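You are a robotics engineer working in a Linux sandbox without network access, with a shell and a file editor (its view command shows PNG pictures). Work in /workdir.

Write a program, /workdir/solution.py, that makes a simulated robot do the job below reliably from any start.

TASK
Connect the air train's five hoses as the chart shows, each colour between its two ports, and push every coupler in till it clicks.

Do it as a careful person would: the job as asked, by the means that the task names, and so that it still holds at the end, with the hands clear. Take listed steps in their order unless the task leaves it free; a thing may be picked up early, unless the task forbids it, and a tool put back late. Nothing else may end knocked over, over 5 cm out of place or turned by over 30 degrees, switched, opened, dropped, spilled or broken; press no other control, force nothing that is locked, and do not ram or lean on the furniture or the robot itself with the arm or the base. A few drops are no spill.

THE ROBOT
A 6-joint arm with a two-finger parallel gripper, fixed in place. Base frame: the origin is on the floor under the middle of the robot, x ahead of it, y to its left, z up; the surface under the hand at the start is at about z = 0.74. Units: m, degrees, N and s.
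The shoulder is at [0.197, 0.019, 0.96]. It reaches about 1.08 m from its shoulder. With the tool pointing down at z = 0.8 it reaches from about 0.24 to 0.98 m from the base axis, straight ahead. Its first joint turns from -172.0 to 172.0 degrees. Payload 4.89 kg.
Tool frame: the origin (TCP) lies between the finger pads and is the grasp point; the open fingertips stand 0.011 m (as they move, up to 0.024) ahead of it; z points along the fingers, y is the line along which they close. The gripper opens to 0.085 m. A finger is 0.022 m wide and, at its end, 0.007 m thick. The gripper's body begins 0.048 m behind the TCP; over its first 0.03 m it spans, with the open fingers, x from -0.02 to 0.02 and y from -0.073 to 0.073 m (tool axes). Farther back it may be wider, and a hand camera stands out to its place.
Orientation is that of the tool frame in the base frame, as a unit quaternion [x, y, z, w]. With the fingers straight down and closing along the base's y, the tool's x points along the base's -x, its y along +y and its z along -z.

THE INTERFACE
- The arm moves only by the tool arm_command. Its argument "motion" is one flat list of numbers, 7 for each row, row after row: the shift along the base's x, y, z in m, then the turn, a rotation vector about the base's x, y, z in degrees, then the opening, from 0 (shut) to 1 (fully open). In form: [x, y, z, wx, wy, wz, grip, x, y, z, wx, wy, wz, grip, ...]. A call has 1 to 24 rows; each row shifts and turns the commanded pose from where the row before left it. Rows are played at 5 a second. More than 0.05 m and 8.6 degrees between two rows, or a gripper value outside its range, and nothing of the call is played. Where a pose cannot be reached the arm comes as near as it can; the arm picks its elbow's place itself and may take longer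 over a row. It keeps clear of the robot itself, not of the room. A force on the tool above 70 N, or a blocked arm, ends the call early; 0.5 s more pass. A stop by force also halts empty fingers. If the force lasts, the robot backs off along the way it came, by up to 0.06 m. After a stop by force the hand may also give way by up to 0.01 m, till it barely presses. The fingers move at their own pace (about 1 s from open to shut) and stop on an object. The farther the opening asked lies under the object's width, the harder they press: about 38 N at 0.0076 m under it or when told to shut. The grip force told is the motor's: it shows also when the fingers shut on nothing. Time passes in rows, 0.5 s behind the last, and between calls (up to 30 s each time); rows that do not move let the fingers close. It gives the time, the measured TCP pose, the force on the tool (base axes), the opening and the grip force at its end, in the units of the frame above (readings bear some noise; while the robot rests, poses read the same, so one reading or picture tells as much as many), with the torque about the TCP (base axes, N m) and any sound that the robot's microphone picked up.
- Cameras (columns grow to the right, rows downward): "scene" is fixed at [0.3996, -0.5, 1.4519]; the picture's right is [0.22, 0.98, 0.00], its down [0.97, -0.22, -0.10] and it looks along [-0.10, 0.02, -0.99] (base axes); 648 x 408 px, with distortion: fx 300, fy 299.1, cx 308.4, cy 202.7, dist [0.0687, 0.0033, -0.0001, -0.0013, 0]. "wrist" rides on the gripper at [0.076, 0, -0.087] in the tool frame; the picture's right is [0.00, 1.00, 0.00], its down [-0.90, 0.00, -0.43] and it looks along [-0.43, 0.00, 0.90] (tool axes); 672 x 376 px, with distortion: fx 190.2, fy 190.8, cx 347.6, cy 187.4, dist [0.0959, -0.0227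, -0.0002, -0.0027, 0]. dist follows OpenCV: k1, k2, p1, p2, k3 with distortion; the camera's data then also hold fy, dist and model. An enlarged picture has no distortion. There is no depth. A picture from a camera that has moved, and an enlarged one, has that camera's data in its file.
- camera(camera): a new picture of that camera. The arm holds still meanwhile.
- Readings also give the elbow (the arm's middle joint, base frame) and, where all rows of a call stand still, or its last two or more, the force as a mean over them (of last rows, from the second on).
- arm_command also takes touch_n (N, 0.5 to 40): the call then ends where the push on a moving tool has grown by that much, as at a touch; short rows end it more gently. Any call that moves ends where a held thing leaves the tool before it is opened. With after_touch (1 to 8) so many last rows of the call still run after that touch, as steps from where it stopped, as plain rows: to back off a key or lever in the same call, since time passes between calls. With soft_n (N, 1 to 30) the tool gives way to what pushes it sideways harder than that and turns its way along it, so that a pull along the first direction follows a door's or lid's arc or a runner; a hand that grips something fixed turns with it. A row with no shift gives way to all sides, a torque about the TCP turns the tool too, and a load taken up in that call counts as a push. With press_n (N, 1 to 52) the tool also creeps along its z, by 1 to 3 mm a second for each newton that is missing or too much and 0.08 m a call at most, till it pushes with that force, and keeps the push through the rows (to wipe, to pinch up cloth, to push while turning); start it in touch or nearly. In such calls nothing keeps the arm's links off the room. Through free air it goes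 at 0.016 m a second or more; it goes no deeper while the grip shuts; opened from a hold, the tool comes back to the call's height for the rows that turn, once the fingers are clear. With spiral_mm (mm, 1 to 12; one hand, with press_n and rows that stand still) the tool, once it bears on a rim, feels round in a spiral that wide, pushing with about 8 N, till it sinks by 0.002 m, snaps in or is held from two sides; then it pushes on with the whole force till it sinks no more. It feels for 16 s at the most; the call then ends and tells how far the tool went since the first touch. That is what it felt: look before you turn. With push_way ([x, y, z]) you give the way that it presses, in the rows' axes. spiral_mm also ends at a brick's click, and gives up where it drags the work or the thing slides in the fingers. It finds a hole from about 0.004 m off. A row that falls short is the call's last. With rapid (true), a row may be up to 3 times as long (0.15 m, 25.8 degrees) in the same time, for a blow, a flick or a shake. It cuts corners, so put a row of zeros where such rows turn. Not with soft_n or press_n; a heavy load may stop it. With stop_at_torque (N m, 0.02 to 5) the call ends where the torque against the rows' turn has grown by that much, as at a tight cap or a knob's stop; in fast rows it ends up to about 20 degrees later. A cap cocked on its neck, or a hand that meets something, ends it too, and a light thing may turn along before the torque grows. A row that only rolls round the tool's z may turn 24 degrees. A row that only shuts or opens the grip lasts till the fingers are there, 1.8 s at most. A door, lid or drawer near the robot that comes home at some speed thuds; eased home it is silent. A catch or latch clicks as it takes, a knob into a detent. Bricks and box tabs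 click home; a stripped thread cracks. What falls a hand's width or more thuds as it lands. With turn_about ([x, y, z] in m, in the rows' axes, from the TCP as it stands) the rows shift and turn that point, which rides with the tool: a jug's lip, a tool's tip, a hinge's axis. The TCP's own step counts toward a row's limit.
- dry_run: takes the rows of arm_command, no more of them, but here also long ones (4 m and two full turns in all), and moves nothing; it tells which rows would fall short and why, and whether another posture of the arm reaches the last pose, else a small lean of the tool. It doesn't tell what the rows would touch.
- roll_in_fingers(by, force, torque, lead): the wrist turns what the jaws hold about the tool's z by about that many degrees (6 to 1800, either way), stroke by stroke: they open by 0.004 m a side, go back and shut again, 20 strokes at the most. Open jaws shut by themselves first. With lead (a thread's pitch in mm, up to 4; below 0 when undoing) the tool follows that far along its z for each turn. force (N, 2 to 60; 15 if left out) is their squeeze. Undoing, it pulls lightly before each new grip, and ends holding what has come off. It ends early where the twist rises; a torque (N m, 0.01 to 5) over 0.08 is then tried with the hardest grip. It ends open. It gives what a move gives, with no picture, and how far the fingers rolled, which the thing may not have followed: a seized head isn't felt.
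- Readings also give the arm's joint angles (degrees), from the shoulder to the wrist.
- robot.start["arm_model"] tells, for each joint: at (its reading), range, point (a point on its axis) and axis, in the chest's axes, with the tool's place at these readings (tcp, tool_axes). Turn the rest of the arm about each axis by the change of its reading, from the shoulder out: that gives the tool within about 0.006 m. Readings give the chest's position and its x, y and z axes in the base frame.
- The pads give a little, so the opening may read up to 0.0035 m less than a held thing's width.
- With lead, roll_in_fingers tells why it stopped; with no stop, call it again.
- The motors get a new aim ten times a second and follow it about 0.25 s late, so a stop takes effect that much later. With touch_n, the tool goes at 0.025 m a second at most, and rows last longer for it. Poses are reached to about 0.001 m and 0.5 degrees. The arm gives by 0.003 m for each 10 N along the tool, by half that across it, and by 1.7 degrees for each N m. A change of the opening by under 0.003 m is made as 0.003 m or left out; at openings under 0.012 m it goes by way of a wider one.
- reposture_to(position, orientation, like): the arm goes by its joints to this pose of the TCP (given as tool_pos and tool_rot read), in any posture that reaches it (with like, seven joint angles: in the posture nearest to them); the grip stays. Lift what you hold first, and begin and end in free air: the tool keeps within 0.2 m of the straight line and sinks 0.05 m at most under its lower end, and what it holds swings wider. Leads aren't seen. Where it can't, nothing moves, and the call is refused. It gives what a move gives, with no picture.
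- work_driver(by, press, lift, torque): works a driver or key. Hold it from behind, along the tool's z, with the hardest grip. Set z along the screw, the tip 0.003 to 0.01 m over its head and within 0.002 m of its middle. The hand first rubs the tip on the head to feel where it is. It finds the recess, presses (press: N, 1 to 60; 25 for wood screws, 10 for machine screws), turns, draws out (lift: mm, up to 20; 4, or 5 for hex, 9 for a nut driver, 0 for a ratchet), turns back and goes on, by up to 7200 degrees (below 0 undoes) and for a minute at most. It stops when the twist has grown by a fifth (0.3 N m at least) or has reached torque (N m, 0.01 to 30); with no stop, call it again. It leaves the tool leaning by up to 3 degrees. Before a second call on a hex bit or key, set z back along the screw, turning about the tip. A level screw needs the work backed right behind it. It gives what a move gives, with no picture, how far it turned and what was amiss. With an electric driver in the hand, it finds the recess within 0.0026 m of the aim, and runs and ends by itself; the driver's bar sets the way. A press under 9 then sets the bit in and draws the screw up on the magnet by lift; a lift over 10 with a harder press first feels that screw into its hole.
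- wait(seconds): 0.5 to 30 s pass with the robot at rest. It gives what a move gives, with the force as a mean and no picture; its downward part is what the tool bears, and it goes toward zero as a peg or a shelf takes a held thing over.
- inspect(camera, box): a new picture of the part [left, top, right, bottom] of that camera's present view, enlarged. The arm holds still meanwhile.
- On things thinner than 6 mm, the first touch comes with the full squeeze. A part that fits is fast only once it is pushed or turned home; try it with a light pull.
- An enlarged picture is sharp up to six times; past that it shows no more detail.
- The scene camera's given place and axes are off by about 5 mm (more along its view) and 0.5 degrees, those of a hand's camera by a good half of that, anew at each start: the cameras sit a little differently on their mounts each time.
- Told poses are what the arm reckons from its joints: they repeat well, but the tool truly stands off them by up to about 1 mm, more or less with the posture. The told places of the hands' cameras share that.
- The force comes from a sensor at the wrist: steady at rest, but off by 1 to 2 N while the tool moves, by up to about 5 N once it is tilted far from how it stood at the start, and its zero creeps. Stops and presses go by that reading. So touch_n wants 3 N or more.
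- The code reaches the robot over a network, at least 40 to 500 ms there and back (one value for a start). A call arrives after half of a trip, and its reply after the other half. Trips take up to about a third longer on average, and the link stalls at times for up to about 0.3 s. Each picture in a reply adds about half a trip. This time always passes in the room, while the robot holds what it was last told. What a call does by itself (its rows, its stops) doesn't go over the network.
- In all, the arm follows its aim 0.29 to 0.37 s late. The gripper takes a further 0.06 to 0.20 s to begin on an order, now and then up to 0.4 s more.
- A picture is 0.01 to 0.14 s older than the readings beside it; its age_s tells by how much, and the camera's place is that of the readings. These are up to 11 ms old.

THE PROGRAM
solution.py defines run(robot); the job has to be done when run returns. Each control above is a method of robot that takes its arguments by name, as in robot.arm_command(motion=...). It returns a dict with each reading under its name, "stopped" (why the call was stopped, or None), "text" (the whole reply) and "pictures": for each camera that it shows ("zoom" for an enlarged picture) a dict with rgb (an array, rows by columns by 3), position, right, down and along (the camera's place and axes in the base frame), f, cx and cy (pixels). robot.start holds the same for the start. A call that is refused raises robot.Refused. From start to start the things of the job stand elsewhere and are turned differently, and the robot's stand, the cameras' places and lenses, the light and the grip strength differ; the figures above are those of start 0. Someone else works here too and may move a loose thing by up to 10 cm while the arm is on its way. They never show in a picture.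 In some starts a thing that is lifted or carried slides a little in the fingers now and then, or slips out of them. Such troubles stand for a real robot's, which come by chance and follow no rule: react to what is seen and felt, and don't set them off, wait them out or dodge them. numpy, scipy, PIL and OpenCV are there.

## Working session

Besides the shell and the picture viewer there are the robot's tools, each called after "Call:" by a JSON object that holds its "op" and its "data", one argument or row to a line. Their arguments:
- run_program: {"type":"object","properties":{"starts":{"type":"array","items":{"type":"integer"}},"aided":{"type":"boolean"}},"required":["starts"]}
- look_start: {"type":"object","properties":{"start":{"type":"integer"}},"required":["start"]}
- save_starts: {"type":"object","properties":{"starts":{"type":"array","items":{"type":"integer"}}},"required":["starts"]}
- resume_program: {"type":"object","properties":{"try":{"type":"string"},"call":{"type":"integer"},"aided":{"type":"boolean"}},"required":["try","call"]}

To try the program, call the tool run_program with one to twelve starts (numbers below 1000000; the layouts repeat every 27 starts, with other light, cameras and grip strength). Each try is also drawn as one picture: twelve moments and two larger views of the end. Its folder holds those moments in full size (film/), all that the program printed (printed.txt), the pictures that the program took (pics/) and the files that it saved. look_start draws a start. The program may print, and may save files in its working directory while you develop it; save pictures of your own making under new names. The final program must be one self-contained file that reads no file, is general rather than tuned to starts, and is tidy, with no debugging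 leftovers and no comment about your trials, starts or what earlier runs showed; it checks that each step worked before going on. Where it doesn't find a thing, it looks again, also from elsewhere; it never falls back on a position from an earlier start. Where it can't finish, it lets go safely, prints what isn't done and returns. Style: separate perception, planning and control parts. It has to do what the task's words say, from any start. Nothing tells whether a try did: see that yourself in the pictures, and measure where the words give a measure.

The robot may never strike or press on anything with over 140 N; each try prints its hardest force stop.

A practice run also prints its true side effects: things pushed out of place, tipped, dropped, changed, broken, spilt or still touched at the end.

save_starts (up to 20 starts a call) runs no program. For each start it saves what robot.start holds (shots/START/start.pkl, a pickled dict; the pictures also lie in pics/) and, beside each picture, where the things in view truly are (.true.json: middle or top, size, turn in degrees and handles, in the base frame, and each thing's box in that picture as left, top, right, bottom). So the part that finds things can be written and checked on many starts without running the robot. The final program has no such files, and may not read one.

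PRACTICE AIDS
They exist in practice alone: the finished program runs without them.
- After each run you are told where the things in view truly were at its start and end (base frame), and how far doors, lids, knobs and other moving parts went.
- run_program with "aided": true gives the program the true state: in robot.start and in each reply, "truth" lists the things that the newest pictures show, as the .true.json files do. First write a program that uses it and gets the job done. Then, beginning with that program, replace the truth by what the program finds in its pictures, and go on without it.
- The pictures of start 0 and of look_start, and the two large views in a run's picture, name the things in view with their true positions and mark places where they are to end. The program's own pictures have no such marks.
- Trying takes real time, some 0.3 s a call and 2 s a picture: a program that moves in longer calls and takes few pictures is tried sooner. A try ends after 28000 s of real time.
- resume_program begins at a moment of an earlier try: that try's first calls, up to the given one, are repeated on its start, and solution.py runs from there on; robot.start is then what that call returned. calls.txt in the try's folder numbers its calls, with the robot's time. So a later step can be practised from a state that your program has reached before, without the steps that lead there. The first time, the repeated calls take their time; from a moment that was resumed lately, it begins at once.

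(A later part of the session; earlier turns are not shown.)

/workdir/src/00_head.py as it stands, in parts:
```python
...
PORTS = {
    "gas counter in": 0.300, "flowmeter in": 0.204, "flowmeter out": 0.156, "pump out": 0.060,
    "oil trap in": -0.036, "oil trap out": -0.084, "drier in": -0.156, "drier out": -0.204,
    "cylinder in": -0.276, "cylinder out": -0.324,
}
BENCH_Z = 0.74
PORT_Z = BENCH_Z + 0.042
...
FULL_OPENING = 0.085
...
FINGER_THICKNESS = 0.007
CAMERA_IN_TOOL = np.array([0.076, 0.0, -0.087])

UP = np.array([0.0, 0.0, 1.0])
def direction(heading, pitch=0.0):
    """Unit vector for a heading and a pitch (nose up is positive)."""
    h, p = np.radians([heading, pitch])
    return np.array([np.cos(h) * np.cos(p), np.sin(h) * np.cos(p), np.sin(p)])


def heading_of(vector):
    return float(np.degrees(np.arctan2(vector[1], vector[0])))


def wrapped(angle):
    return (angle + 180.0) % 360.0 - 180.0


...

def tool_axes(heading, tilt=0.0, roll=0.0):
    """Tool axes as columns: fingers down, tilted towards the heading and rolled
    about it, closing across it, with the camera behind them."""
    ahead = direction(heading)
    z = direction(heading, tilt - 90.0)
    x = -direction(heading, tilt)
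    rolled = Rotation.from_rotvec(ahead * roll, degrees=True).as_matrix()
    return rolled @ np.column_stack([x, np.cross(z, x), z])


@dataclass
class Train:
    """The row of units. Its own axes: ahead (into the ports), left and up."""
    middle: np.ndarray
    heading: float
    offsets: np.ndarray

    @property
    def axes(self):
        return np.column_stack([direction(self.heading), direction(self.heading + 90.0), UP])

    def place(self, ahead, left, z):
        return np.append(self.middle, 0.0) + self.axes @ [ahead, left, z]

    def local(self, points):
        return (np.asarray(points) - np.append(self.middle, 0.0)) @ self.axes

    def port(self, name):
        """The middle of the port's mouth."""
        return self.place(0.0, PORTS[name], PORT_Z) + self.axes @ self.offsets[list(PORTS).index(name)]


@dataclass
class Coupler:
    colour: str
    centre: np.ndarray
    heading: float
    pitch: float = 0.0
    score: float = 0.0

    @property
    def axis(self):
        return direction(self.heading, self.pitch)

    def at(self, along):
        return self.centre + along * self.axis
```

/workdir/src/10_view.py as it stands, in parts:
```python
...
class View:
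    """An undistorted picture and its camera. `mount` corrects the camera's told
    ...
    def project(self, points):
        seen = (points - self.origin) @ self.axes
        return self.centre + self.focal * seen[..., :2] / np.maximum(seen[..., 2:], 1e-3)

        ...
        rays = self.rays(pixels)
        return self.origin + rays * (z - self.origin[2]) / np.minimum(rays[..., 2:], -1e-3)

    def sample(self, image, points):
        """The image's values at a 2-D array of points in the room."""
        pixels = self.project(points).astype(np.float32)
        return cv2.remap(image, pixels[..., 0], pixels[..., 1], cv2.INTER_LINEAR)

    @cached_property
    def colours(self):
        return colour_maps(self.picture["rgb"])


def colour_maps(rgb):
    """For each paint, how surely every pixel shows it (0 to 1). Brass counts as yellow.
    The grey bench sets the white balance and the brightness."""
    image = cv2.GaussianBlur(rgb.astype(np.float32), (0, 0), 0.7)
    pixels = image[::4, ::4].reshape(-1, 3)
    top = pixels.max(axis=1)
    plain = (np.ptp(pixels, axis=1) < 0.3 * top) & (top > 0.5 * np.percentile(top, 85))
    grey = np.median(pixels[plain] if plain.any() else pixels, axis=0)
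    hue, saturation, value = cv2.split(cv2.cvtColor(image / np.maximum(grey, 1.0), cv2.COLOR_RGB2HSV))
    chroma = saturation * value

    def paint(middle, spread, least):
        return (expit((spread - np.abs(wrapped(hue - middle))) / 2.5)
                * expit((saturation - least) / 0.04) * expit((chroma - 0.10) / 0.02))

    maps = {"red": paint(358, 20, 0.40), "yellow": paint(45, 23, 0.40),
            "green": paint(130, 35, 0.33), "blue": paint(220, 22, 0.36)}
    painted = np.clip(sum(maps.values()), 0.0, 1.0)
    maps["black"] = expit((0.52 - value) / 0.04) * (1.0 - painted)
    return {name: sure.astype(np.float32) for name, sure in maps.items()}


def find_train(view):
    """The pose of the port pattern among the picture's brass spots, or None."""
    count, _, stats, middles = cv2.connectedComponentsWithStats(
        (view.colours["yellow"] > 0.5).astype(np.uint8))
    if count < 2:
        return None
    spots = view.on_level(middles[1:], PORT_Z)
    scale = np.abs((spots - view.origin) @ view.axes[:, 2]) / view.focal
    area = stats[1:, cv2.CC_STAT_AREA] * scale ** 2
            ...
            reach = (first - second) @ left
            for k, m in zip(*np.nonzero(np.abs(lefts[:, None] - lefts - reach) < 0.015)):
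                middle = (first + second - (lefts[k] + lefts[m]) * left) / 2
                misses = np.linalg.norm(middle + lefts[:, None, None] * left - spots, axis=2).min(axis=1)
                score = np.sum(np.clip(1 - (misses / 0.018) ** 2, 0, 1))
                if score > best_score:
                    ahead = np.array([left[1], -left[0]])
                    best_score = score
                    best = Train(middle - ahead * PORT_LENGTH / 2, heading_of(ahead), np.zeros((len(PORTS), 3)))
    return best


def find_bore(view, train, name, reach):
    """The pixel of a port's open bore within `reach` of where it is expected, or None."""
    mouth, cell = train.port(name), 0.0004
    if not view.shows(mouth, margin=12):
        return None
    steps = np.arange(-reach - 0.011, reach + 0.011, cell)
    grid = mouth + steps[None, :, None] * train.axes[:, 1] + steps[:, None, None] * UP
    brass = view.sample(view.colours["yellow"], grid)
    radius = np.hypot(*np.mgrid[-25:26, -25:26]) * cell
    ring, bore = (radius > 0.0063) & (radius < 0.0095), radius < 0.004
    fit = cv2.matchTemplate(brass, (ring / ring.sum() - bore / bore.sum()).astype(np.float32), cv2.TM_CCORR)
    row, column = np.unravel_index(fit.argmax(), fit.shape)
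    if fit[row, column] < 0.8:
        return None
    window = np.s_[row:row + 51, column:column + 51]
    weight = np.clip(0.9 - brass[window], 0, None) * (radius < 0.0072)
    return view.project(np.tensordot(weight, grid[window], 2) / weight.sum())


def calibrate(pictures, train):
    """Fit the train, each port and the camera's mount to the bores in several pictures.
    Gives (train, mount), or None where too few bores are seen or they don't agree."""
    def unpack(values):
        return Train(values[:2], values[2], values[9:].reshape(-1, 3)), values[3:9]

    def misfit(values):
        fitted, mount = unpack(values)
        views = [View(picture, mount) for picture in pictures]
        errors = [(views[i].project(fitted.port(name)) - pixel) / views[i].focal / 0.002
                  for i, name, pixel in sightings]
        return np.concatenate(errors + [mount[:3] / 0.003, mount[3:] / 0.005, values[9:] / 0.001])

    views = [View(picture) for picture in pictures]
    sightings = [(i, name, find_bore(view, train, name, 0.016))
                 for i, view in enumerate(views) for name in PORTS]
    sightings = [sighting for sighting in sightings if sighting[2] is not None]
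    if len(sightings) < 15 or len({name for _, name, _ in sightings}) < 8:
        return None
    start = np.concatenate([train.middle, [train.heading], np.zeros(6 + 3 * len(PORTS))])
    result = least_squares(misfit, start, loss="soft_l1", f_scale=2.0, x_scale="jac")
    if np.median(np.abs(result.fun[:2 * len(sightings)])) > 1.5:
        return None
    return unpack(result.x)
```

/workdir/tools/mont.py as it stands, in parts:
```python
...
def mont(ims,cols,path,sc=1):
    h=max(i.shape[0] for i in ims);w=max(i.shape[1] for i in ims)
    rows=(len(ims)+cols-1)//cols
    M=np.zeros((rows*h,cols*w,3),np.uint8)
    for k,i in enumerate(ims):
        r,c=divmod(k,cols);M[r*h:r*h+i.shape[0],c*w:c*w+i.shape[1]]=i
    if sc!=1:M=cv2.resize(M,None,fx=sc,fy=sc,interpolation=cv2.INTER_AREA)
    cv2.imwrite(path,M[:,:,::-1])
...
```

```bash
cd /workdir; cat > src/40_arm.py <<'E'

# ----------------------------------------------------------------------------
# 4. Control
# ----------------------------------------------------------------------------

class Trouble(Exception):
    """A step didn't work; the job looks again and goes on from what it sees."""


class Arm:
    """Moves the hand between poses, takes its pictures and keeps what was heard."""

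    def __init__(self, robot):
        self.robot = robot
        self.reading = robot.start
        self.sounds = []
        self.mount = np.zeros(6)
        self.grip = min(robot.start["finger_gap"] / FULL_OPENING, 1.0)
        self.pose = self.measured()

    def measured(self):
        axes = Rotation.from_quat(self.reading["tool_rot"]).as_matrix()
        return Pose.of(np.array(self.reading["tool_pos"]), axes)

    @property
    def gap(self):
        return self.reading["finger_gap"]

    @property
    def force(self):
        return np.array(self.reading.get("mean force", self.reading["contact_force"]))

    def _listen(self, reply):
        if reply.get("heard"):
            self.sounds.append(str(reply["heard"]))
        return reply

    def heard(self, sound, since=0):
        return any(sound in noise for noise in self.sounds[since:])

    def _play(self, rows, **options):
        motion = [float(value) for row in rows for value in row]
        self.reading = self._listen(self.robot.arm_command(motion=motion, **options))
        if self.reading["stopped"]:
            self.pose = self.measured()
        return not self.reading["stopped"]

    def move(self, *goals, step=0.04, turn=8.0, settle=0, **options):
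        """Go through the poses. False where the arm was stopped or ends short of the last."""
        path = [self.pose]
        for goal in goals:
            path += path[-1].way_to(goal, step, turn)
        path += [path[-1]] * settle
        while len(path) > 1:
            part, path = path[:25], path[24:]
            rows = [[*(b.position - a.position),
                     *Rotation.from_matrix(b.axes @ a.axes.T).as_rotvec(degrees=True), self.grip]
                    for a, b in zip(part, part[1:])]
            self.pose = part[-1]
            if not self._play(rows, **options):
                return False
        return np.linalg.norm(self.measured().position - self.pose.position) < 0.008

    def shift(self, by, **options):
        return self.move(self.pose.shifted(by), **options)

    def set_gap(self, gap):
        self.grip = gap / FULL_OPENING
        self._play([[0.0] * 6 + [self.grip]])

    def press_in(self, way, force, search):
        """Feel for a bore within `search` and push into it."""
        self._play([[0.0] * 6 + [self.grip]], press_n=force, spiral_mm=search * 1000,
                   push_way=[float(value) for value in way])
        self.pose = self.measured()

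    def look(self, zoom, u=0.517, v=0.5):
        """An enlarged view round the point (u, v), given as shares of the hand camera's picture."""
        height, width = self.robot.start["pictures"]["wrist"]["rgb"].shape[:2]
        half = 0.5 / zoom
        u, v = np.clip([u, v], half, 1 - half)
        box = [round(value) for value in
               (width * (u - half), height * (v - half), width * (u + half), height * (v + half))]
        reply = self._listen(self.robot.inspect(camera="wrist", box=box))
        return View(reply["pictures"]["zoom"], self.mount)

    def look_at(self, point, zoom):
        """An enlarged view round a point in the room."""
        lens = self.robot.start["pictures"]["wrist"]
        start_axes = Rotation.from_quat(self.robot.start["tool_rot"]).as_matrix()
        in_tool = (point - self.pose.position) @ self.pose.axes - CAMERA_IN_TOOL
        right, down, depth = (start_axes @ in_tool) @ np.column_stack([lens["right"], lens["down"], lens["along"]])
        height, width = lens["rgb"].shape[:2]
        return self.look(zoom, (lens["cx"] + lens["f"] * right / depth) / width,
                         (lens["cy"] + lens["f"] * down / depth) / height)

E
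python3 - <<'E'
s=open('/workdir/src/00_head.py').read()
a=s.index('def tool_axes');b=s.index('@dataclass\nclass Train')
s=s[:a]+'''@dataclass
class Pose:
    """A pose of the hand: fingers down, tilted towards the heading and rolled about it.
    They close across the heading, and the camera is behind them."""
    position: np.ndarray
    heading: float
    tilt: float = 0.0
    roll: float = 0.0

    @staticmethod
    def of(position, axes):
        heading, dip, roll = Rotation.from_matrix(axes * [-1, 1, -1]).as_euler("ZXY", degrees=True)
        return Pose(position, heading, -roll, dip)

    @property
    def axes(self):
        turned = Rotation.from_euler("ZXY", [self.heading, self.roll, -self.tilt], degrees=True)
        return turned.as_matrix() * [-1, 1, -1]

    @property
    def wrist_turn(self):
        """The heading as seen from the arm; the wrist's stop lies near 180."""
        return wrapped(self.heading - arm_heading(self.position))

    def shifted(self, by):
        return replace(self, position=self.position + by)

    def at_height(self, z):
        return self.shifted(UP * (z - self.position[2]))

    def way_to(self, goal, step, turn):
        """Even steps to the goal that don't take the wrist through its stop."""
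        swing = (goal.wrist_turn - self.wrist_turn
                 + wrapped(arm_heading(goal.position) - arm_heading(self.position)))
        shift = goal.position - self.position
        angles = np.array([swing, goal.tilt - self.tilt, goal.roll - self.roll])
        count = int(max(1, np.ceil(np.linalg.norm(shift) / step), np.ceil(np.linalg.norm(angles) / turn)))
        return [Pose(self.position + shift * share, *([self.heading, self.tilt, self.roll] + angles * share))
                for share in np.arange(1, count + 1) / count]


def arm_heading(position):
    """The heading of the arm's plane while the hand is at this place; the wrist stands off to its left."""
    spoke = position[:2] - FIRST_JOINT
    return heading_of(spoke) - np.degrees(np.arcsin(min(WRIST_OFFSET / np.linalg.norm(spoke), 1.0)))


'''+s[b:]
s=s.replace('heading, dip, roll = Rotation','heading, roll, lean = Rotation').replace('Pose(position, heading, -roll, dip)','Pose(position, heading, -lean, roll)')
s=s.replace('CAMERA_IN_TOOL =','FIRST_JOINT = np.array([0.06, 0.0])\nWRIST_OFFSET = 0.134\nCAMERA_IN_TOOL =')
open('/workdir/src/00_head.py','w').write(s)
E
cat > tools/devwrap.py <<'E'

# ---- development wrapper (not part of the final program)
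import pickle as _pk, sys as _sys, traceback as _tb, time as _time
class _Rec:
    def __init__(s,r):
        s.r=r;s.start=r.start;s.Refused=r.Refused;s.log=[('start',{},s.strip(r.start))]
    @staticmethod
    def strip(o):
        o=dict(o)
        if o.get('pictures'):o['pictures']={c:{k:v for k,v in p.items() if k!='rgb'} for c,p in o['pictures'].items()}
        return o
    def __getattr__(s,n):
        def f(**kw):
            o=getattr(s.r,n)(**kw);s.log.append((n,kw,s.strip(o)));return o
        return f
_run=run
def run(robot):
    global print
    r=_Rec(robot);out=open('log.txt','w');_p=__builtins__['print'] if isinstance(__builtins__,dict) else __builtins__.print
    def print(*a):_p(f'[{len(r.log)-1}]',*a,file=out,flush=True)
    np.set_printoptions(precision=4,suppress=True,linewidth=200)
    t=_time.process_time()
    try:_run(r)
    except Exception:
        _tb.print_exc(file=out);_p(_tb.format_exc()[-400:])
    finally:
        print('cpu',round(_time.process_time()-t,1));out.close();_pk.dump(r.log,open('rec.pkl','wb'));_p(''.join(open('log.txt').readlines()[-2:])[-200:].strip())
E
cat > /tmp/collect.py <<'E'
def run(robot):
    arm=Arm(robot)
    a0=heading_of(arm.pose.position)
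    for da in (0,35,-35,70,-70):
        a=a0+da*(1 if a0<0 else -1)
        arm.move(Pose(direction(a)*0.45+UP*1.08,a,20.0),settle=1)
        train=find_train(arm.look(1.0))
        print(a,train and (train.middle,train.heading))
        if train:break
    pics=[]
    arm.set_gap(0.085)
    for left,turn,back,z,tilt in [(0.21,0,0.13,0.13,20),(0.0,-40,0.13,0.15,15),(-0.03,40,0.13,0.15,15),(-0.24,0,0.13,0.13,20)]:
        arm.move(Pose(train.place(-back,left+0.1*np.sin(np.radians(-turn)),BENCH_Z+z),train.heading+turn,tilt),settle=2)
        pics.append(arm.look_at(train.place(0,left,PORT_Z),2.0).picture)
    r=calibrate(pics,train);print(r)
    if r: train,arm.mount=r
    arm.move(Pose(train.place(-0.11,0,1.075),train.heading,-10),settle=2)
    arm.look(2,0.28,0.30);arm.look(2,0.75,0.30)
    arm.set_gap(0.0148);arm.look(4,0.517,0.66)
E
cat src/00_head.py src/10_view.py src/40_arm.py /tmp/collect.py tools/devwrap.py > solution.py
python3 -c "
exec(open('src/00_head.py').read())
p=Pose(np.array([0.336,-0.3448,0.8]),66,12,5);print(p.axes.round(3),Pose.of(p.position,p.axes),arm_heading(p.position),arm_heading(np.array([.5166,-.3737])))
print(Pose(p.position,0,30).axes.round(2))"
```

```text
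[[-0.414 -0.91   0.007]
 [-0.886  0.405  0.225]
 [-0.207  0.087 -0.974]] Pose(position=array([ 0.336 , -0.3448,  0.8   ]), heading=np.float64(65.99999999999999), tilt=np.float64(12.000000000000002), roll=np.float64(5.0000000000000195)) -68.98598612737283 -52.425105878378915
[[-0.87 -0.    0.5 ]
 [-0.    1.    0.  ]
 [-0.5   0.   -0.87]]
```

Call:
{"op": "run_program", "data": {
  "starts": [1,4,8,14,17,19,20,25],
  "aided": true
}}

```text
start 1: the program ran to its end; ended at 25 s after 18 calls; force stops 0; side effects: none; picture: runs/010_start1/film.png
truly, at the start (base frame, m): red hose middle [0.604, -0.12, 0.744]; red coupler middle [0.551, -0.27, 0.747], turned 177.0 degrees; red coupler middle [0.592, -0.279, 0.747], turned -15.0 degrees; blue hose middle [0.286, -0.584, 0.744]; blue coupler middle [0.323, -0.428, 0.747], turned -21.0 degrees; blue coupler middle [0.362, -0.443, 0.747], turned 160.0 degrees; green hose middle [0.708, -0.249, 0.744]; green coupler middle [0.634, -0.39, 0.747], turned 160.0 degrees; green coupler middle [0.673, -0.404, 0.747], turned -21.0 degrees; yellow hose middle [0.305, -0.776, 0.744]; yellow coupler middle [0.366, -0.632, 0.747], turned 159.0 degrees; yellow coupler middle [0.404, -0.65, 0.747], turned 160.0 degrees; black hose middle [0.619, -0.254, 0.748]; black coupler middle [0.467, -0.289, 0.747], turned 109.0 degrees; black coupler middle [0.48, -0.329, 0.747], turned 110.0 degrees
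truly, at the end (base frame, m): red hose middle [0.604, -0.12, 0.744]; red coupler middle [0.551, -0.27, 0.747], turned 177.0 degrees; red coupler middle [0.592, -0.279, 0.747], turned -15.0 degrees; blue hose middle [0.286, -0.584, 0.744]; blue coupler middle [0.323, -0.428, 0.747], turned -21.0 degrees; blue coupler middle [0.362, -0.443, 0.747], turned 160.0 degrees; green hose middle [0.708, -0.249, 0.744]; green coupler middle [0.634, -0.39, 0.747], turned 160.0 degrees; green coupler middle [0.673, -0.404, 0.747], turned -21.0 degrees; yellow hose middle [0.305, -0.776, 0.744]; yellow coupler middle [0.366, -0.632, 0.747], turned 159.0 degrees; yellow coupler middle [0.404, -0.65, 0.747], turned 160.0 degrees; black hose middle [0.619, -0.254, 0.748]; black coupler middle [0.467, -0.289, 0.747], turned 109.0 degrees; black coupler middle [0.48, -0.329, 0.747], turned 110.0 degrees
[13] None
[18] cpu 0.6

start 4: the program ran to its end; ended at 21 s after 16 calls; force stops 0; side effects: none; picture: runs/010_start4/film.png
truly, at the start (base frame, m): red hose middle [0.599, -0.299, 0.746]; red coupler middle [0.468, -0.389, 0.747], turned -47.0 degrees; red coupler middle [0.498, -0.419, 0.747], turned 138.0 degrees; blue hose middle [0.187, -0.618, 0.748]; blue coupler middle [0.191, -0.46, 0.748], turned 156.0 degrees; blue coupler middle [0.215, -0.462, 0.748], turned 164.0 degrees; green hose middle [0.754, -0.234, 0.744]; green coupler middle [0.601, -0.28, 0.747], turned 115.0 degrees; green coupler middle [0.619, -0.318, 0.747], turned -70.0 degrees; yellow hose middle [0.239, -0.573, 0.745]; yellow coupler middle [0.342, -0.454, 0.747], turned 130.0 degrees; yellow coupler middle [0.372, -0.483, 0.747], turned 131.0 degrees; black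 hose middle [0.543, -0.217, 0.744]; black coupler middle [0.401, -0.291, 0.747], turned 125.0 degrees; black coupler middle [0.425, -0.325, 0.747], turned -55.0 degrees
truly, at the end (base frame, m): red hose middle [0.599, -0.299, 0.746]; red coupler middle [0.468, -0.389, 0.747], turned -47.0 degrees; red coupler middle [0.498, -0.419, 0.747], turned 138.0 degrees; blue hose middle [0.187, -0.618, 0.748]; blue coupler middle [0.191, -0.46, 0.748], turned 156.0 degrees; blue coupler middle [0.215, -0.462, 0.748], turned 164.0 degrees; green hose middle [0.754, -0.234, 0.744]; green coupler middle [0.601, -0.28, 0.747], turned 115.0 degrees; green coupler middle [0.619, -0.318, 0.747], turned -70.0 degrees; yellow hose middle [0.239, -0.573, 0.745]; yellow coupler middle [0.342, -0.454, 0.747], turned 130.0 degrees; yellow coupler middle [0.372, -0.483, 0.747], turned 131.0 degrees; black hose middle [0.543, -0.217, 0.744]; black coupler middle [0.401, -0.291, 0.747], turned 125.0 degrees; black coupler middle [0.425, -0.325, 0.747], turned -55.0 degrees
[-0.    , -0.0001,  0.    ]])), array([ 0.0014, -0.0026,  0.0038, -0.0019, -0.0006, -0.0037]))
[16] cpu 1.0

start 8: the program ran to its end; ended at 27 s after 16 calls; force stops 0; side effects: none; picture: runs/010_start8/film.png
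truly, at the start (base frame, m): red hose middle [0.731, -0.402, 0.748]; red coupler middle [0.581, -0.452, 0.747], turned 140.0 degrees; red coupler middle [0.601, -0.488, 0.747], turned -99.0 degrees; blue hose middle [0.337, -0.454, 0.74]; blue coupler middle [0.488, -0.403, 0.747], turned 99.0 degrees; blue coupler middle [0.496, -0.444, 0.747], turned 101.0 degrees; green hose middle [0.775, -0.27, 0.744]; green coupler middle [0.705, -0.414, 0.747], turned 166.0 degrees; green coupler middle [0.745, -0.427, 0.747], turned -3.0 degrees; yellow hose middle [0.492, -0.693, 0.744]; yellow coupler middle [0.551, -0.546, 0.747], turned 168.0 degrees; yellow coupler middle [0.589, -0.565, 0.747], turned 156.0 degrees; black hose middle [0.739, -0.159, 0.744]; black coupler middle [0.607, -0.249, 0.747], turned 132.0 degrees; black coupler middle [0.635, -0.28, 0.747], turned -49.0 degrees
truly, at the end (base frame, m): red hose middle [0.731, -0.402, 0.748]; red coupler middle [0.581, -0.452, 0.747], turned 140.0 degrees; red coupler middle [0.601, -0.488, 0.747], turned -99.0 degrees; blue hose middle [0.337, -0.454, 0.74]; blue coupler middle [0.488, -0.403, 0.747], turned 99.0 degrees; blue coupler middle [0.496, -0.444, 0.747], turned 101.0 degrees; green hose middle [0.775, -0.27, 0.744]; green coupler middle [0.705, -0.414, 0.747], turned 166.0 degrees; green coupler middle [0.745, -0.427, 0.747], turned -3.0 degrees; yellow hose middle [0.492, -0.693, 0.744]; yellow coupler middle [0.551, -0.546, 0.747], turned 168.0 degrees; yellow coupler middle [0.589, -0.565, 0.747], turned 156.0 degrees; black hose middle [0.739, -0.159, 0.744]; black coupler middle [0.607, -0.249, 0.747], turned 132.0 degrees; black coupler middle [0.635, -0.28, 0.747], turned -49.0 degrees
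[11] None
[16] cpu 0.5

start 14: the program ran to its end; ended at 26 s after 16 calls; force stops 0; side effects: none; picture: runs/010_start14/film.png
truly, at the start (base frame, m): red hose middle [0.629, -0.25, 0.746]; red coupler middle [0.577, -0.401, 0.747], turned -12.0 degrees; red coupler middle [0.613, -0.407, 0.747], turned -7.0 degrees; blue hose middle [0.407, -0.418, 0.744]; blue coupler middle [0.442, -0.262, 0.747], turned -21.0 degrees; blue coupler middle [0.481, -0.277, 0.747], turned 160.0 degrees; green hose middle [0.863, -0.172, 0.745]; green coupler middle [0.757, -0.288, 0.748], turned 111.0 degrees; green coupler middle [0.768, -0.3, 0.747], turned -43.0 degrees; yellow hose middle [0.466, -0.596, 0.744]; yellow coupler middle [0.535, -0.456, 0.747], turned -53.0 degrees; yellow coupler middle [0.573, -0.475, 0.747], turned 157.0 degrees; black hose middle [0.716, -0.224, 0.745]; black coupler middle [0.558, -0.266, 0.748], turned -21.0 degrees; black coupler middle [0.591, -0.318, 0.753], turned -170.0 degrees
truly, at the end (base frame, m): red hose middle [0.629, -0.25, 0.746]; red coupler middle [0.577, -0.401, 0.747], turned -12.0 degrees; red coupler middle [0.613, -0.407, 0.747], turned -7.0 degrees; blue hose middle [0.407, -0.418, 0.744]; blue coupler middle [0.442, -0.262, 0.747], turned -21.0 degrees; blue coupler middle [0.481, -0.277, 0.747], turned 160.0 degrees; green hose middle [0.863, -0.172, 0.745]; green coupler middle [0.757, -0.288, 0.748], turned 111.0 degrees; green coupler middle [0.768, -0.3, 0.747], turned -43.0 degrees; yellow hose middle [0.466, -0.596, 0.744]; yellow coupler middle [0.535, -0.456, 0.747], turned -53.0 degrees; yellow coupler middle [0.573, -0.475, 0.747], turned 157.0 degrees; black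 hose middle [0.716, -0.224, 0.745]; black coupler middle [0.558, -0.266, 0.748], turned -21.0 degrees; black coupler middle [0.591, -0.318, 0.753], turned -170.0 degrees
[11] None
[16] cpu 0.6

start 17: the program ran to its end; ended at 22 s after 16 calls; force stops 0; side effects: none; picture: runs/010_start17/film.png
truly, at the start (base frame, m): red hose middle [0.717, -0.37, 0.744]; red coupler middle [0.572, -0.435, 0.747], turned -63.0 degrees; red coupler middle [0.594, -0.471, 0.747], turned -56.0 degrees; blue hose middle [0.348, -0.469, 0.743]; blue coupler middle [0.471, -0.368, 0.747], turned 122.0 degrees; blue coupler middle [0.493, -0.404, 0.747], turned 122.0 degrees; green hose middle [0.865, -0.345, 0.762]; green coupler middle [0.733, -0.411, 0.747], turned 113.0 degrees; green coupler middle [0.743, -0.443, 0.747], turned -73.0 degrees; yellow hose middle [0.408, -0.636, 0.744]; yellow coupler middle [0.559, -0.586, 0.747], turned -82.0 degrees; yellow coupler middle [0.567, -0.628, 0.747], turned 102.0 degrees; black hose middle [0.616, -0.159, 0.738]; black coupler middle [0.556, -0.306, 0.748], turned -8.0 degrees; black coupler middle [0.596, -0.316, 0.747], turned -14.0 degrees
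truly, at the end (base frame, m): red hose middle [0.717, -0.37, 0.744]; red coupler middle [0.572, -0.435, 0.747], turned -63.0 degrees; red coupler middle [0.594, -0.471, 0.747], turned -56.0 degrees; blue hose middle [0.348, -0.469, 0.743]; blue coupler middle [0.471, -0.368, 0.747], turned 122.0 degrees; blue coupler middle [0.493, -0.404, 0.747], turned 122.0 degrees; green hose middle [0.865, -0.345, 0.762]; green coupler middle [0.733, -0.411, 0.747], turned 113.0 degrees; green coupler middle [0.743, -0.443, 0.747], turned -73.0 degrees; yellow hose middle [0.408, -0.636, 0.744]; yellow coupler middle [0.559, -0.586, 0.747], turned -82.0 degrees; yellow coupler middle [0.567, -0.628, 0.747], turned 102.0 degrees; black hose middle [0.616, -0.159, 0.738]; black coupler middle [0.556, -0.306, 0.748], turned -8.0 degrees; black coupler middle [0.596, -0.316, 0.747], turned -14.0 degrees
[11] None
[16] cpu 0.5

start 19: the program ran to its end; ended at 20 s after 16 calls; force stops 0; side effects: none; picture: runs/010_start19/film.png
truly, at the start (base frame, m): red hose middle [0.543, -0.193, 0.744]; red coupler middle [0.41, -0.28, 0.747], turned -51.0 degrees; red coupler middle [0.437, -0.311, 0.747], turned 132.0 degrees; blue hose middle [0.138, -0.579, 0.744]; blue coupler middle [0.156, -0.421, 0.747], turned -14.0 degrees; blue coupler middle [0.197, -0.431, 0.747], turned 167.0 degrees; green hose middle [0.633, -0.263, 0.744]; green coupler middle [0.496, -0.344, 0.747], turned 128.0 degrees; green coupler middle [0.522, -0.377, 0.747], turned -52.0 degrees; yellow hose middle [0.234, -0.697, 0.765]; yellow coupler middle [0.284, -0.563, 0.747], turned 174.0 degrees; yellow coupler middle [0.326, -0.569, 0.747], turned 173.0 degrees;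 black hose middle [0.399, -0.231, 0.744]; black coupler middle [0.259, -0.295, 0.747], turned 113.0 degrees; black coupler middle [0.274, -0.334, 0.747], turned -69.0 degrees
truly, at the end (base frame, m): red hose middle [0.543, -0.193, 0.744]; red coupler middle [0.41, -0.28, 0.747], turned -51.0 degrees; red coupler middle [0.437, -0.311, 0.747], turned 132.0 degrees; blue hose middle [0.138, -0.579, 0.744]; blue coupler middle [0.156, -0.421, 0.747], turned -14.0 degrees; blue coupler middle [0.197, -0.431, 0.747], turned 167.0 degrees; green hose middle [0.633, -0.263, 0.744]; green coupler middle [0.496, -0.344, 0.747], turned 128.0 degrees; green coupler middle [0.522, -0.377, 0.747], turned -52.0 degrees; yellow hose middle [0.234, -0.697, 0.765]; yellow coupler middle [0.284, -0.563, 0.747], turned 174.0 degrees; yellow coupler middle [0.326, -0.569, 0.747], turned 173.0 degrees; black hose middle [0.399, -0.231, 0.744]; black coupler middle [0.259, -0.295, 0.747], turned 113.0 degrees; black coupler middle [0.274, -0.334, 0.747], turned -69.0 degrees
[11] None
[16] cpu 0.6

start 20: the program ran to its end; ended at 21 s after 16 calls; force stops 0; side effects: none; picture: runs/010_start20/film.png
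truly, at the start (base frame, m): red hose middle [0.533, -0.367, 0.746]; red coupler middle [0.477, -0.519, 0.747], turned -13.0 degrees; red coupler middle [0.553, -0.527, 0.747], turned -1.0 degrees; blue hose middle [0.186, -0.622, 0.744]; blue coupler middle [0.269, -0.481, 0.747], turned -40.0 degrees; blue coupler middle [0.284, -0.505, 0.747], turned 155.0 degrees; green hose middle [0.574, -0.32, 0.748]; green coupler middle [0.457, -0.43, 0.747], turned 131.0 degrees; green coupler middle [0.515, -0.458, 0.748], turned 145.0 degrees; yellow hose middle [0.255, -0.545, 0.749]; yellow coupler middle [0.382, -0.466, 0.748], turned -15.0 degrees; yellow coupler middle [0.406, -0.49, 0.748], turned -86.0 degrees; black hose middle [0.589, -0.256, 0.747]; black coupler middle [0.427, -0.28, 0.747], turned 107.0 degrees; black coupler middle [0.449, -0.328, 0.748], turned -16.0 degrees
truly, at the end (base frame, m): red hose middle [0.533, -0.367, 0.746]; red coupler middle [0.477, -0.519, 0.747], turned -13.0 degrees; red coupler middle [0.553, -0.527, 0.747], turned -1.0 degrees; blue hose middle [0.186, -0.622, 0.744]; blue coupler middle [0.269, -0.481, 0.747], turned -40.0 degrees; blue coupler middle [0.284, -0.505, 0.747], turned 155.0 degrees; green hose middle [0.574, -0.32, 0.748]; green coupler middle [0.457, -0.43, 0.747], turned 131.0 degrees; green coupler middle [0.515, -0.458, 0.748], turned 145.0 degrees; yellow hose middle [0.255, -0.545, 0.749]; yellow coupler middle [0.382, -0.466, 0.748], turned -15.0 degrees; yellow coupler middle [0.406, -0.49, 0.748], turned -86.0 degrees; black hose middle [0.589, -0.256, 0.747]; black coupler middle [0.427, -0.28, 0.747], turned 107.0 degrees; black coupler middle [0.449, -0.328, 0.748], turned -16.0 degrees
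[-0.    , -0.0002,  0.0001]])), array([-0.0028, -0.0018,  0.0069,  0.0023, -0.0017, -0.0019]))
[16] cpu 0.8

start 25: the program ran to its end; ended at 24 s after 16 calls; force stops 0; side effects: none; picture: runs/010_start25/film.png
truly, at the start (base frame, m): red hose middle [0.609, -0.395, 0.744]; red coupler middle [0.48, -0.488, 0.747], turned -48.0 degrees; red coupler middle [0.509, -0.519, 0.747], turned 135.0 degrees; blue hose middle [0.273, -0.655, 0.744]; blue coupler middle [0.371, -0.53, 0.747], turned -46.0 degrees; blue coupler middle [0.401, -0.56, 0.747], turned 135.0 degrees; green hose middle [0.642, -0.571, 0.744]; green coupler middle [0.507, -0.635, 0.747], turned 106.0 degrees; green coupler middle [0.518, -0.675, 0.747], turned -76.0 degrees; yellow hose middle [0.296, -0.803, 0.744]; yellow coupler middle [0.427, -0.713, 0.747], turned -65.0 degrees; yellow coupler middle [0.446, -0.751, 0.747], turned 118.0 degrees; black hose middle [0.581, -0.198, 0.739]; black coupler middle [0.513, -0.343, 0.748], turned -12.0 degrees; black coupler middle [0.553, -0.355, 0.747], turned -17.0 degrees
truly, at the end (base frame, m): red hose middle [0.609, -0.395, 0.744]; red coupler middle [0.48, -0.488, 0.747], turned -48.0 degrees; red coupler middle [0.509, -0.519, 0.747], turned 135.0 degrees; blue hose middle [0.273, -0.655, 0.744]; blue coupler middle [0.371, -0.53, 0.747], turned -46.0 degrees; blue coupler middle [0.401, -0.56, 0.747], turned 135.0 degrees; green hose middle [0.642, -0.571, 0.744]; green coupler middle [0.507, -0.635, 0.747], turned 106.0 degrees; green coupler middle [0.518, -0.675, 0.747], turned -76.0 degrees; yellow hose middle [0.296, -0.803, 0.744]; yellow coupler middle [0.427, -0.713, 0.747], turned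 -65.0 degrees; yellow coupler middle [0.446, -0.751, 0.747], turned 118.0 degrees; black hose middle [0.581, -0.198, 0.739]; black coupler middle [0.513, -0.343, 0.748], turned -12.0 degrees; black coupler middle [0.553, -0.355, 0.747], turned -17.0 degrees
[11] None
[16] cpu 0.5
```

```bash
cd /workdir; for d in $(ls -d runs/*|tail -8); do echo $d; cat $d/log.txt | tr -d '\n' | sed 's/  */ /g' | cut -c1-700; echo; done
```

```text
runs/010_start1
[2] 5.351692180420021 None[4] -29.64830781957998 (array([ 0.5832, -0.5267]), -44.62031760276732)[13] None[18] cpu 0.6

runs/010_start14
[2] -28.813213328255117 (array([ 0.6515, -0.4541]), -45.43065270457284)[11] None[16] cpu 0.6

runs/010_start17
[2] -61.771696255939325 (array([ 0.6902, -0.5672]), -45.38018306426964)[11] None[16] cpu 0.5

runs/010_start19
[2] -79.24654802279521 (array([ 0.4408, -0.5257]), -44.75758224334022)[11] None[16] cpu 0.6

runs/010_start20
[2] -12.107604304252513 (array([ 0.5484, -0.5643]), -45.26079495018481)[11] (Train(middle=array([ 0.5472, -0.5599]), heading=np.float64(-44.92986003475668), offsets=array([[-0. , 0.0001, 0. ], [-0. , 0.0001, -0. ], [ 0. , 0.0002, 0.0001], [ 0.0001, -0. , 0.0001], [-0. , -0. , 0.0001], [-0.0001, -0.0001, 0.0001], [ 0. , 0. , -0. ], [ 0. , 0. , -0. ], [ 0. , -0.0001, 0. ], [-0. , -0.0002, 0.0001]])), array([-0.0028, -0.0018, 0.0069, 0.0023, -0.0017, -0.0019]))[16] cpu 0.8

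runs/010_start25
[2] -50.145820210562604 (array([ 0.5795, -0.6612]), -45.53406203223241)[11] None[16] cpu 0.5

runs/010_start4
[2] -10.858712721185382 (array([ 0.5462, -0.493 ]), -45.07746106360552)[11] (Train(middle=array([ 0.5465, -0.4895]), heading=np.float64(-44.9285844602985), offsets=array([[-0. , -0. , 0. ], [-0. , -0.0001, -0. ], [ 0.0001, -0.0001, 0.0001], [-0.0001, 0.0001, 0.0001], [-0.0001, 0.0001, 0. ], [-0. , 0.0001, -0.0001], [ 0. , 0. , 0.0001], [ 0. , -0.0001, 0.0001], [ 0. , -0.0001, 0. ], [-0. , -0.0001, 0. ]])), array([ 0.0014, -0.0026, 0.0038, -0.0019, -0.0006, -0.0037]))[16] cpu 1.0

runs/010_start8
[2] -73.39199286917716 (array([ 0.6889, -0.5685]), -44.82006927730619)[11] None[16] cpu 0.5
```

```bash
cd /workdir; cat > tools/off.py <<'E'
import pickle,glob,sys,os,cv2,numpy as np
sys.path.insert(0,'/workdir/tools');from mont import mont
np.set_printoptions(precision=4,suppress=True,linewidth=200)
def source(): return ''.join(open(f).read() for f in sorted(glob.glob('/workdir/src/*.py')))
def load(d):
    log=pickle.load(open(f'{d}/rec.pkl','rb'))
    files=sorted(f for f in glob.glob(f'{d}/pics/*_zoom.png'))
    n=sum(1 for _,_,o in log if 'zoom' in o.get('pictures',{}))
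    files=files[len(files)-n:];k=0
    for name,kw,o in log:
        for c,p in o.get('pictures',{}).items():
            if c=='zoom':p['rgb']=cv2.imread(files[k])[:,:,::-1].copy();p['file']=files[k];k+=1
            else:p['rgb']=cv2.imread(f'{d}/pics/000_{c}.png')[:,:,::-1].copy()
    return log
def zooms(log): return [(i,o['pictures']['zoom']) for i,(n,kw,o) in enumerate(log) if 'zoom' in o.get('pictures',{})]
PAL={'red':(255,0,0),'yellow':(255,230,0),'green':(0,200,0),'blue':(0,60,255),'black':(0,0,0)}
def paint(maps):
    im=np.full(maps['red'].shape+(3,),255.)
    for k,c in PAL.items(): im+=maps[k][...,None]*(np.array(c)-255)
    return np.clip(im,0,255).astype(np.uint8)
E
cat > /tmp/t.py <<'E'
import sys;sys.path.insert(0,'tools');from off import *
exec(source())
ims=[]
for s in (1,8,14):
    Z=[p for i,p in zooms(load(f'runs/010_start{s}'))][-8:]
    t=find_train(View(Z[0]))
    for p in Z[1:5]:
        v=View(p);im=p['rgb'].copy();im2=paint(v.colours);n=0
        for name in PORTS:
            cv2.circle(im,tuple(v.project(t.port(name)).astype(int)),2,(255,0,255),-1)
            b=find_bore(v,t,name,0.016)
            if b is not None:cv2.circle(im,tuple(b.astype(int)),2,(0,255,0),-1);n+=1
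        print(s,n)
        if p is Z[1] or p is Z[2]:ims+=[im,im2]
mont(ims,4,'view/a.png',0.7)
E
python3 /tmp/t.py | tr '\n' ';'
```

```text
1 2;1 4;1 4;1 4;8 3;8 3;8 4;8 4;14 3;14 2;14 3;14 5;
```

View /workdir/view/a.png

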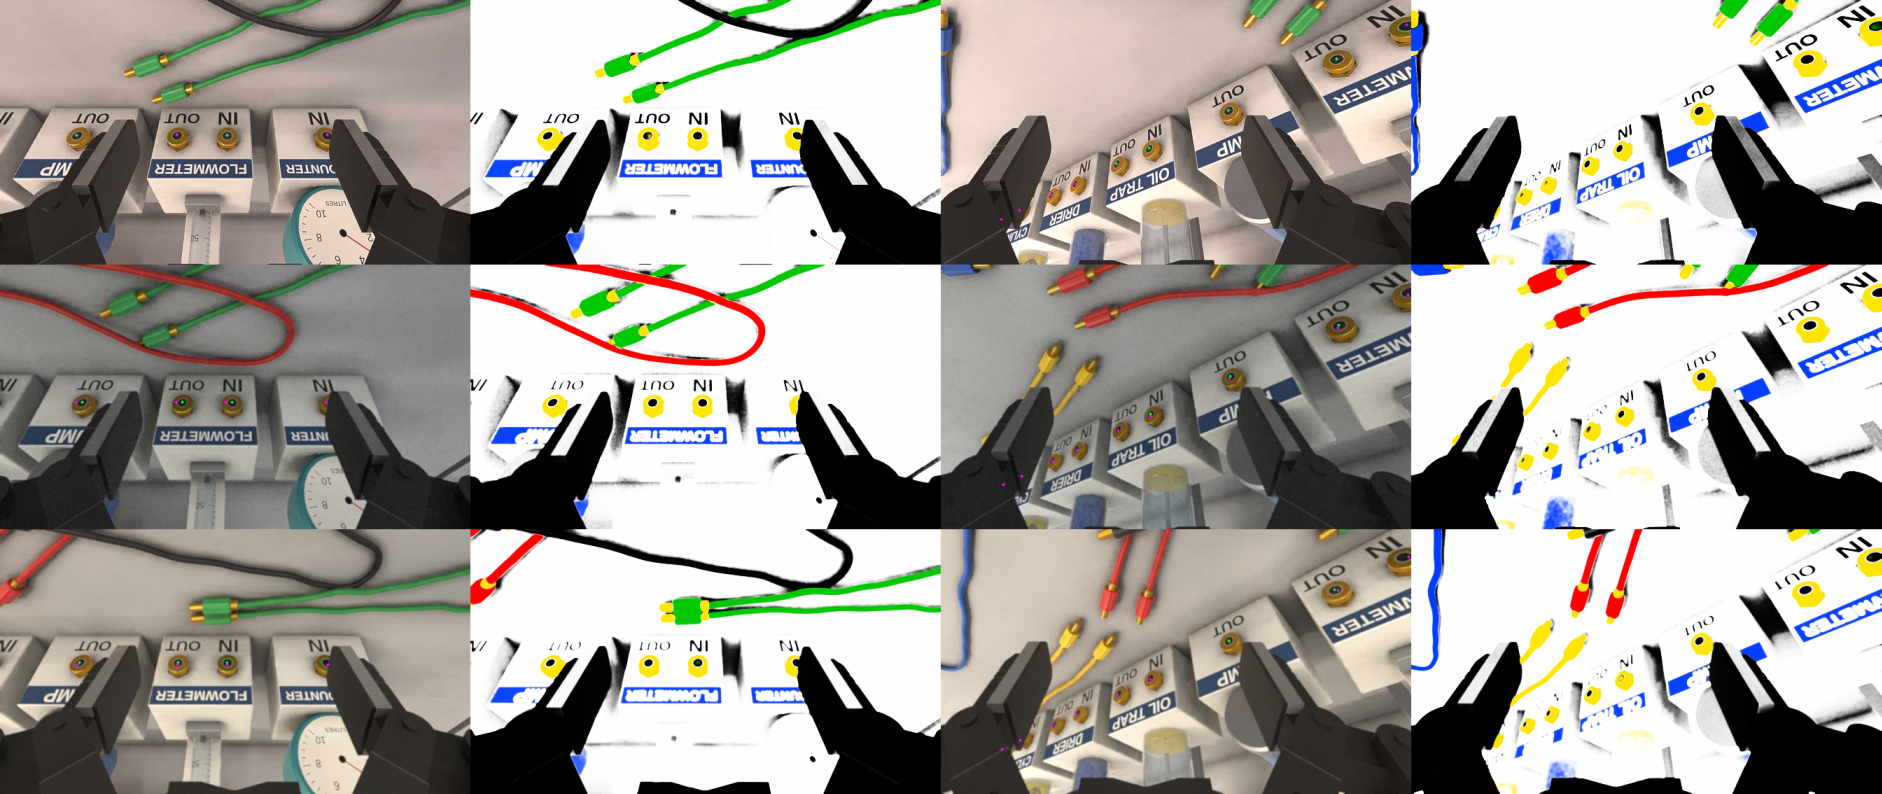

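```bash
cd /workdir; python3 - <<'E'
s=open('src/10_view.py').read()
a=s.index('    @cached_property\n    def colours');b=s.index('def find_train')
s=s[:a]+'''    @cached_property
    def balanced(self):
        """The picture scaled so that the grey bench reads (1, 1, 1)."""
        image = cv2.GaussianBlur(self.picture["rgb"].astype(np.float32), (0, 0), 0.7)
        pixels = image[::4, ::4].reshape(-1, 3)
        top = pixels.max(axis=1)
        plain = (np.ptp(pixels, axis=1) < 0.3 * top) & (top > 0.5 * np.percentile(top, 85))
        return image / np.maximum(np.median(pixels[plain] if plain.any() else pixels, axis=0), 1.0)

    @cached_property
    def colours(self):
        """For each paint, how surely every pixel shows it (0 to 1). Brass counts as yellow."""
        hue, saturation, value = cv2.split(cv2.cvtColor(self.balanced, cv2.COLOR_RGB2HSV))

        def paint(middle, spread, least):
            return (expit((spread - np.abs(wrapped(hue - middle))) / 2.5)
                    * expit((saturation - least) / 0.04) * expit((saturation * value - 0.10) / 0.02))

        maps = {"red": paint(358, 20, 0.40), "yellow": paint(45, 23, 0.40),
                "green": paint(130, 35, 0.33), "blue": paint(220, 22, 0.36)}
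        maps["black"] = expit((0.52 - value) / 0.04) * np.clip(1.0 - sum(maps.values()), 0.0, 1.0)
        return {name: sure.astype(np.float32) for name, sure in maps.items()}


'''+s[b:]
a=s.index('    brass = view.sample(view.colours["yellow"], grid)');b=s.index('def calibrate')
s=s[:a]+'''    patch = view.sample(view.balanced, grid)
    yellowness = patch[..., :2].mean(axis=2) - patch[..., 2]
    brass = np.clip(yellowness / max(0.6 * np.percentile(yellowness, 95), 0.1), 0.0, 1.0)
    radius = np.hypot(*np.mgrid[-25:26, -25:26]) * cell
    ring, bore = (radius > 0.0063) & (radius < 0.0095), radius < 0.0035
    fit = cv2.matchTemplate(brass, (ring / ring.sum() - bore / bore.sum()).astype(np.float32), cv2.TM_CCORR)
    row, column = np.unravel_index(fit.argmax(), fit.shape)
    window = np.s_[row:row + 51, column:column + 51]
    if fit[row, column] < 0.5 or np.percentile(brass[window][ring], 10) < 0.5:
        return None
    weight = np.clip(0.7 - brass[window], 0, None) * (radius < 0.0072)
    if weight.sum() < 1.0:
        return None
    return view.project(np.tensordot(weight, grid[window], 2) / weight.sum())


'''+s[b:]
a=s.index('def calibrate')
s=s[:a]+'''def calibrate(pictures, train):
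    """Fit the train's pose and the camera's mount to the bores in several pictures.
    Gives (train, mount), or None where too few bores are seen or they don't agree."""
    def misfit(values):
        fitted, mount = Train(values[:2], values[2]), values[3:]
        views = [View(picture, mount) for picture in pictures]
        errors = [(views[i].project(fitted.port(name)) - pixel) / views[i].focal / 0.002
                  for i, name, pixel in sightings]
        return np.concatenate(errors + [mount[:3] / 0.002, mount[3:] / 0.004])

    sightings = [(i, name, find_bore(view, train, name, 0.016))
                 for i, view in enumerate(map(View, pictures)) for name in PORTS]
    sightings = [sighting for sighting in sightings if sighting[2] is not None]
    if len(sightings) < 12 or len({name for _, name, _ in sightings}) < 7:
        return None
    start = np.concatenate([train.middle, [train.heading], np.zeros(6)])
    result = least_squares(misfit, start, loss="soft_l1", f_scale=2.0, x_scale="jac")
    if np.median(np.abs(result.fun[:2 * len(sightings)])) > 1.5:
        return None
    return Train(result.x[:2], result.x[2]), result.x[3:]

'''
s=s.replace(', heading_of(ahead), np.zeros((len(PORTS), 3)))',', heading_of(ahead))')
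open('src/10_view.py','w').write(s)
s=open('src/00_head.py').read()
s=s.replace('    offsets: np.ndarray\n','').replace(' + self.axes @ self.offsets[list(PORTS).index(name)]','')
open('src/00_head.py','w').write(s)
E
cat > /tmp/t.py <<'E'
import sys;sys.path.insert(0,'tools');from off import *
src=source().replace('    return Train(result.x[:2]','    print(len(sightings),np.abs(result.fun[:2*len(sightings)]).mean().round(2),end=" ")\n    return Train(result.x[:2]')
exec(src)
for s in (1,4,8,14,17,19,20,25):
    log=load(f'runs/010_start{s}');Z=[p for i,p in zooms(log)][-8:]
    t=find_train(View(Z[0]));r=calibrate(Z[1:5],t)
    if not r:print(s,None);continue
    t,m=r;o=log[-2][2];R=Rotation.from_quat(o['tool_rot']).as_matrix();P=np.array(o['tool_pos'])
    out=[]
    for mm in(m*0,m):
        v=View(Z[-1],mm)
        y=np.arange(-.02,.02,.0001);z=np.arange(0.012,.032,.0001)
        G=P+0.011*R[:,0]+y[None,:,None]*R[:,1]+z[:,None,None]*R[:,2]
        d=v.sample(v.balanced,G).max(axis=2)
        row=d[40:70].mean(0);dark=np.nonzero(row<0.5)[0];L=dark[y[dark]<0];Rr=dark[y[dark]>0]
        yl,yr=y[L.max()],y[Rr.min()]
        col=d[:,L.max()-10:L.max()-6].mean(1);k=np.nonzero(col<0.6)[0]
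        out.append(np.round([(yl+yr)/2*1e3,(yr-yl)*1e3,z[k.max()]*1e3],1))
    print(s,(t.middle@t.axes[:2,:2]),round(t.heading,2),(m[:3]*1e3).round(1),np.degrees(m[3:]).round(2),*out)
E
python3 /tmp/t.py
```

```text
20 0.26 1 [0.7837 0.0381] -44.96 [-0.9 -1.1  0.1] [-0.18 -0.08  0.16] [-0.3 14.8 31.9] [-1.4 14.8 31.9]
21 0.19 Traceback (most recent call last):
  File "/tmp/t.py", line 16, in <module>
    yl,yr=y[L.max()],y[Rr.min()]
            ~~~~~^^
    return umr_maximum(a, axis, None, out, keepdims, initial, where)
ValueError: zero-size array to reduction operation maximum which has no identity
```

```bash
cd /workdir; cat > /tmp/t.py <<'E'
import sys;sys.path.insert(0,'tools');from off import *
src=source().replace('    return Train(result.x[:2]','    print(len(sightings),np.abs(result.fun[:2*len(sightings)]).mean().round(2),end=" ")\n    return Train(result.x[:2]')
exec(src);ims=[]
for s in (1,4,8,14,17,19,20,25):
    log=load(f'runs/010_start{s}');Z=[p for i,p in zooms(log)][-8:]
    t=find_train(View(Z[0]));r=calibrate(Z[1:5],t)
    if not r:print(s,None);continue
    t,m=r;o=log[-2][2];R=Rotation.from_quat(o['tool_rot']).as_matrix();P=np.array(o['tool_pos'])
    for mm in(m*0,m):
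        v=View(Z[-1],mm)
        y=np.arange(-.02,.02,.0001);z=np.arange(0.032,.012,-.0001)
        G=P+0.011*R[:,0]+y[None,:,None]*R[:,1]+z[:,None,None]*R[:,2]
        im=v.sample(Z[-1]['rgb'],G)
        for x in (200-74,200+74):im[:,x]=(255,0,255)
        im[85]=(255,0,255);ims.append(im)
    print(s,(t.middle@t.axes[:2,:2]),round(t.heading,2),(m[:3]*1e3).round(1),np.degrees(m[3:]).round(2))
mont(ims,4,'view/a.png',0.8)
E
python3 /tmp/t.py
```

```text
20 0.26 1 [0.7837 0.0381] -44.96 [-0.9 -1.1  0.1] [-0.18 -0.08  0.16]
21 0.19 4 [0.7326 0.0391] -44.91 [ 1.5 -3.1  3.9] [-0.21 -0.07 -0.21]
19 0.22 8 [0.8829 0.0911] -44.98 [-0.2 -4.  -4.7] [ 0.06  0.17 -0.03]
17 0.26 14 [0.7828 0.1387] -44.94 [ 0.3  1.  -3.3] [ 0.03 -0.04 -0.24]
20 0.3 17 [0.8831 0.0897] -45.06 [ 0.3 -3.7 -4.6] [-0.04 -0.07 -0.14]
15 0.27 19 [ 0.6837 -0.0607] -45.0 [-1.  -0.2 -3.6] [-0.1  -0.26  0.07]
22 0.18 20 [ 0.7828 -0.0095] -44.96 [-3.  -1.7  7. ] [ 0.16 -0.05 -0.11]
20 0.22 25 [ 0.8822 -0.0585] -45.0 [-1.7  2.  -1.8] [-0.13 -0.08 -0.15]
```

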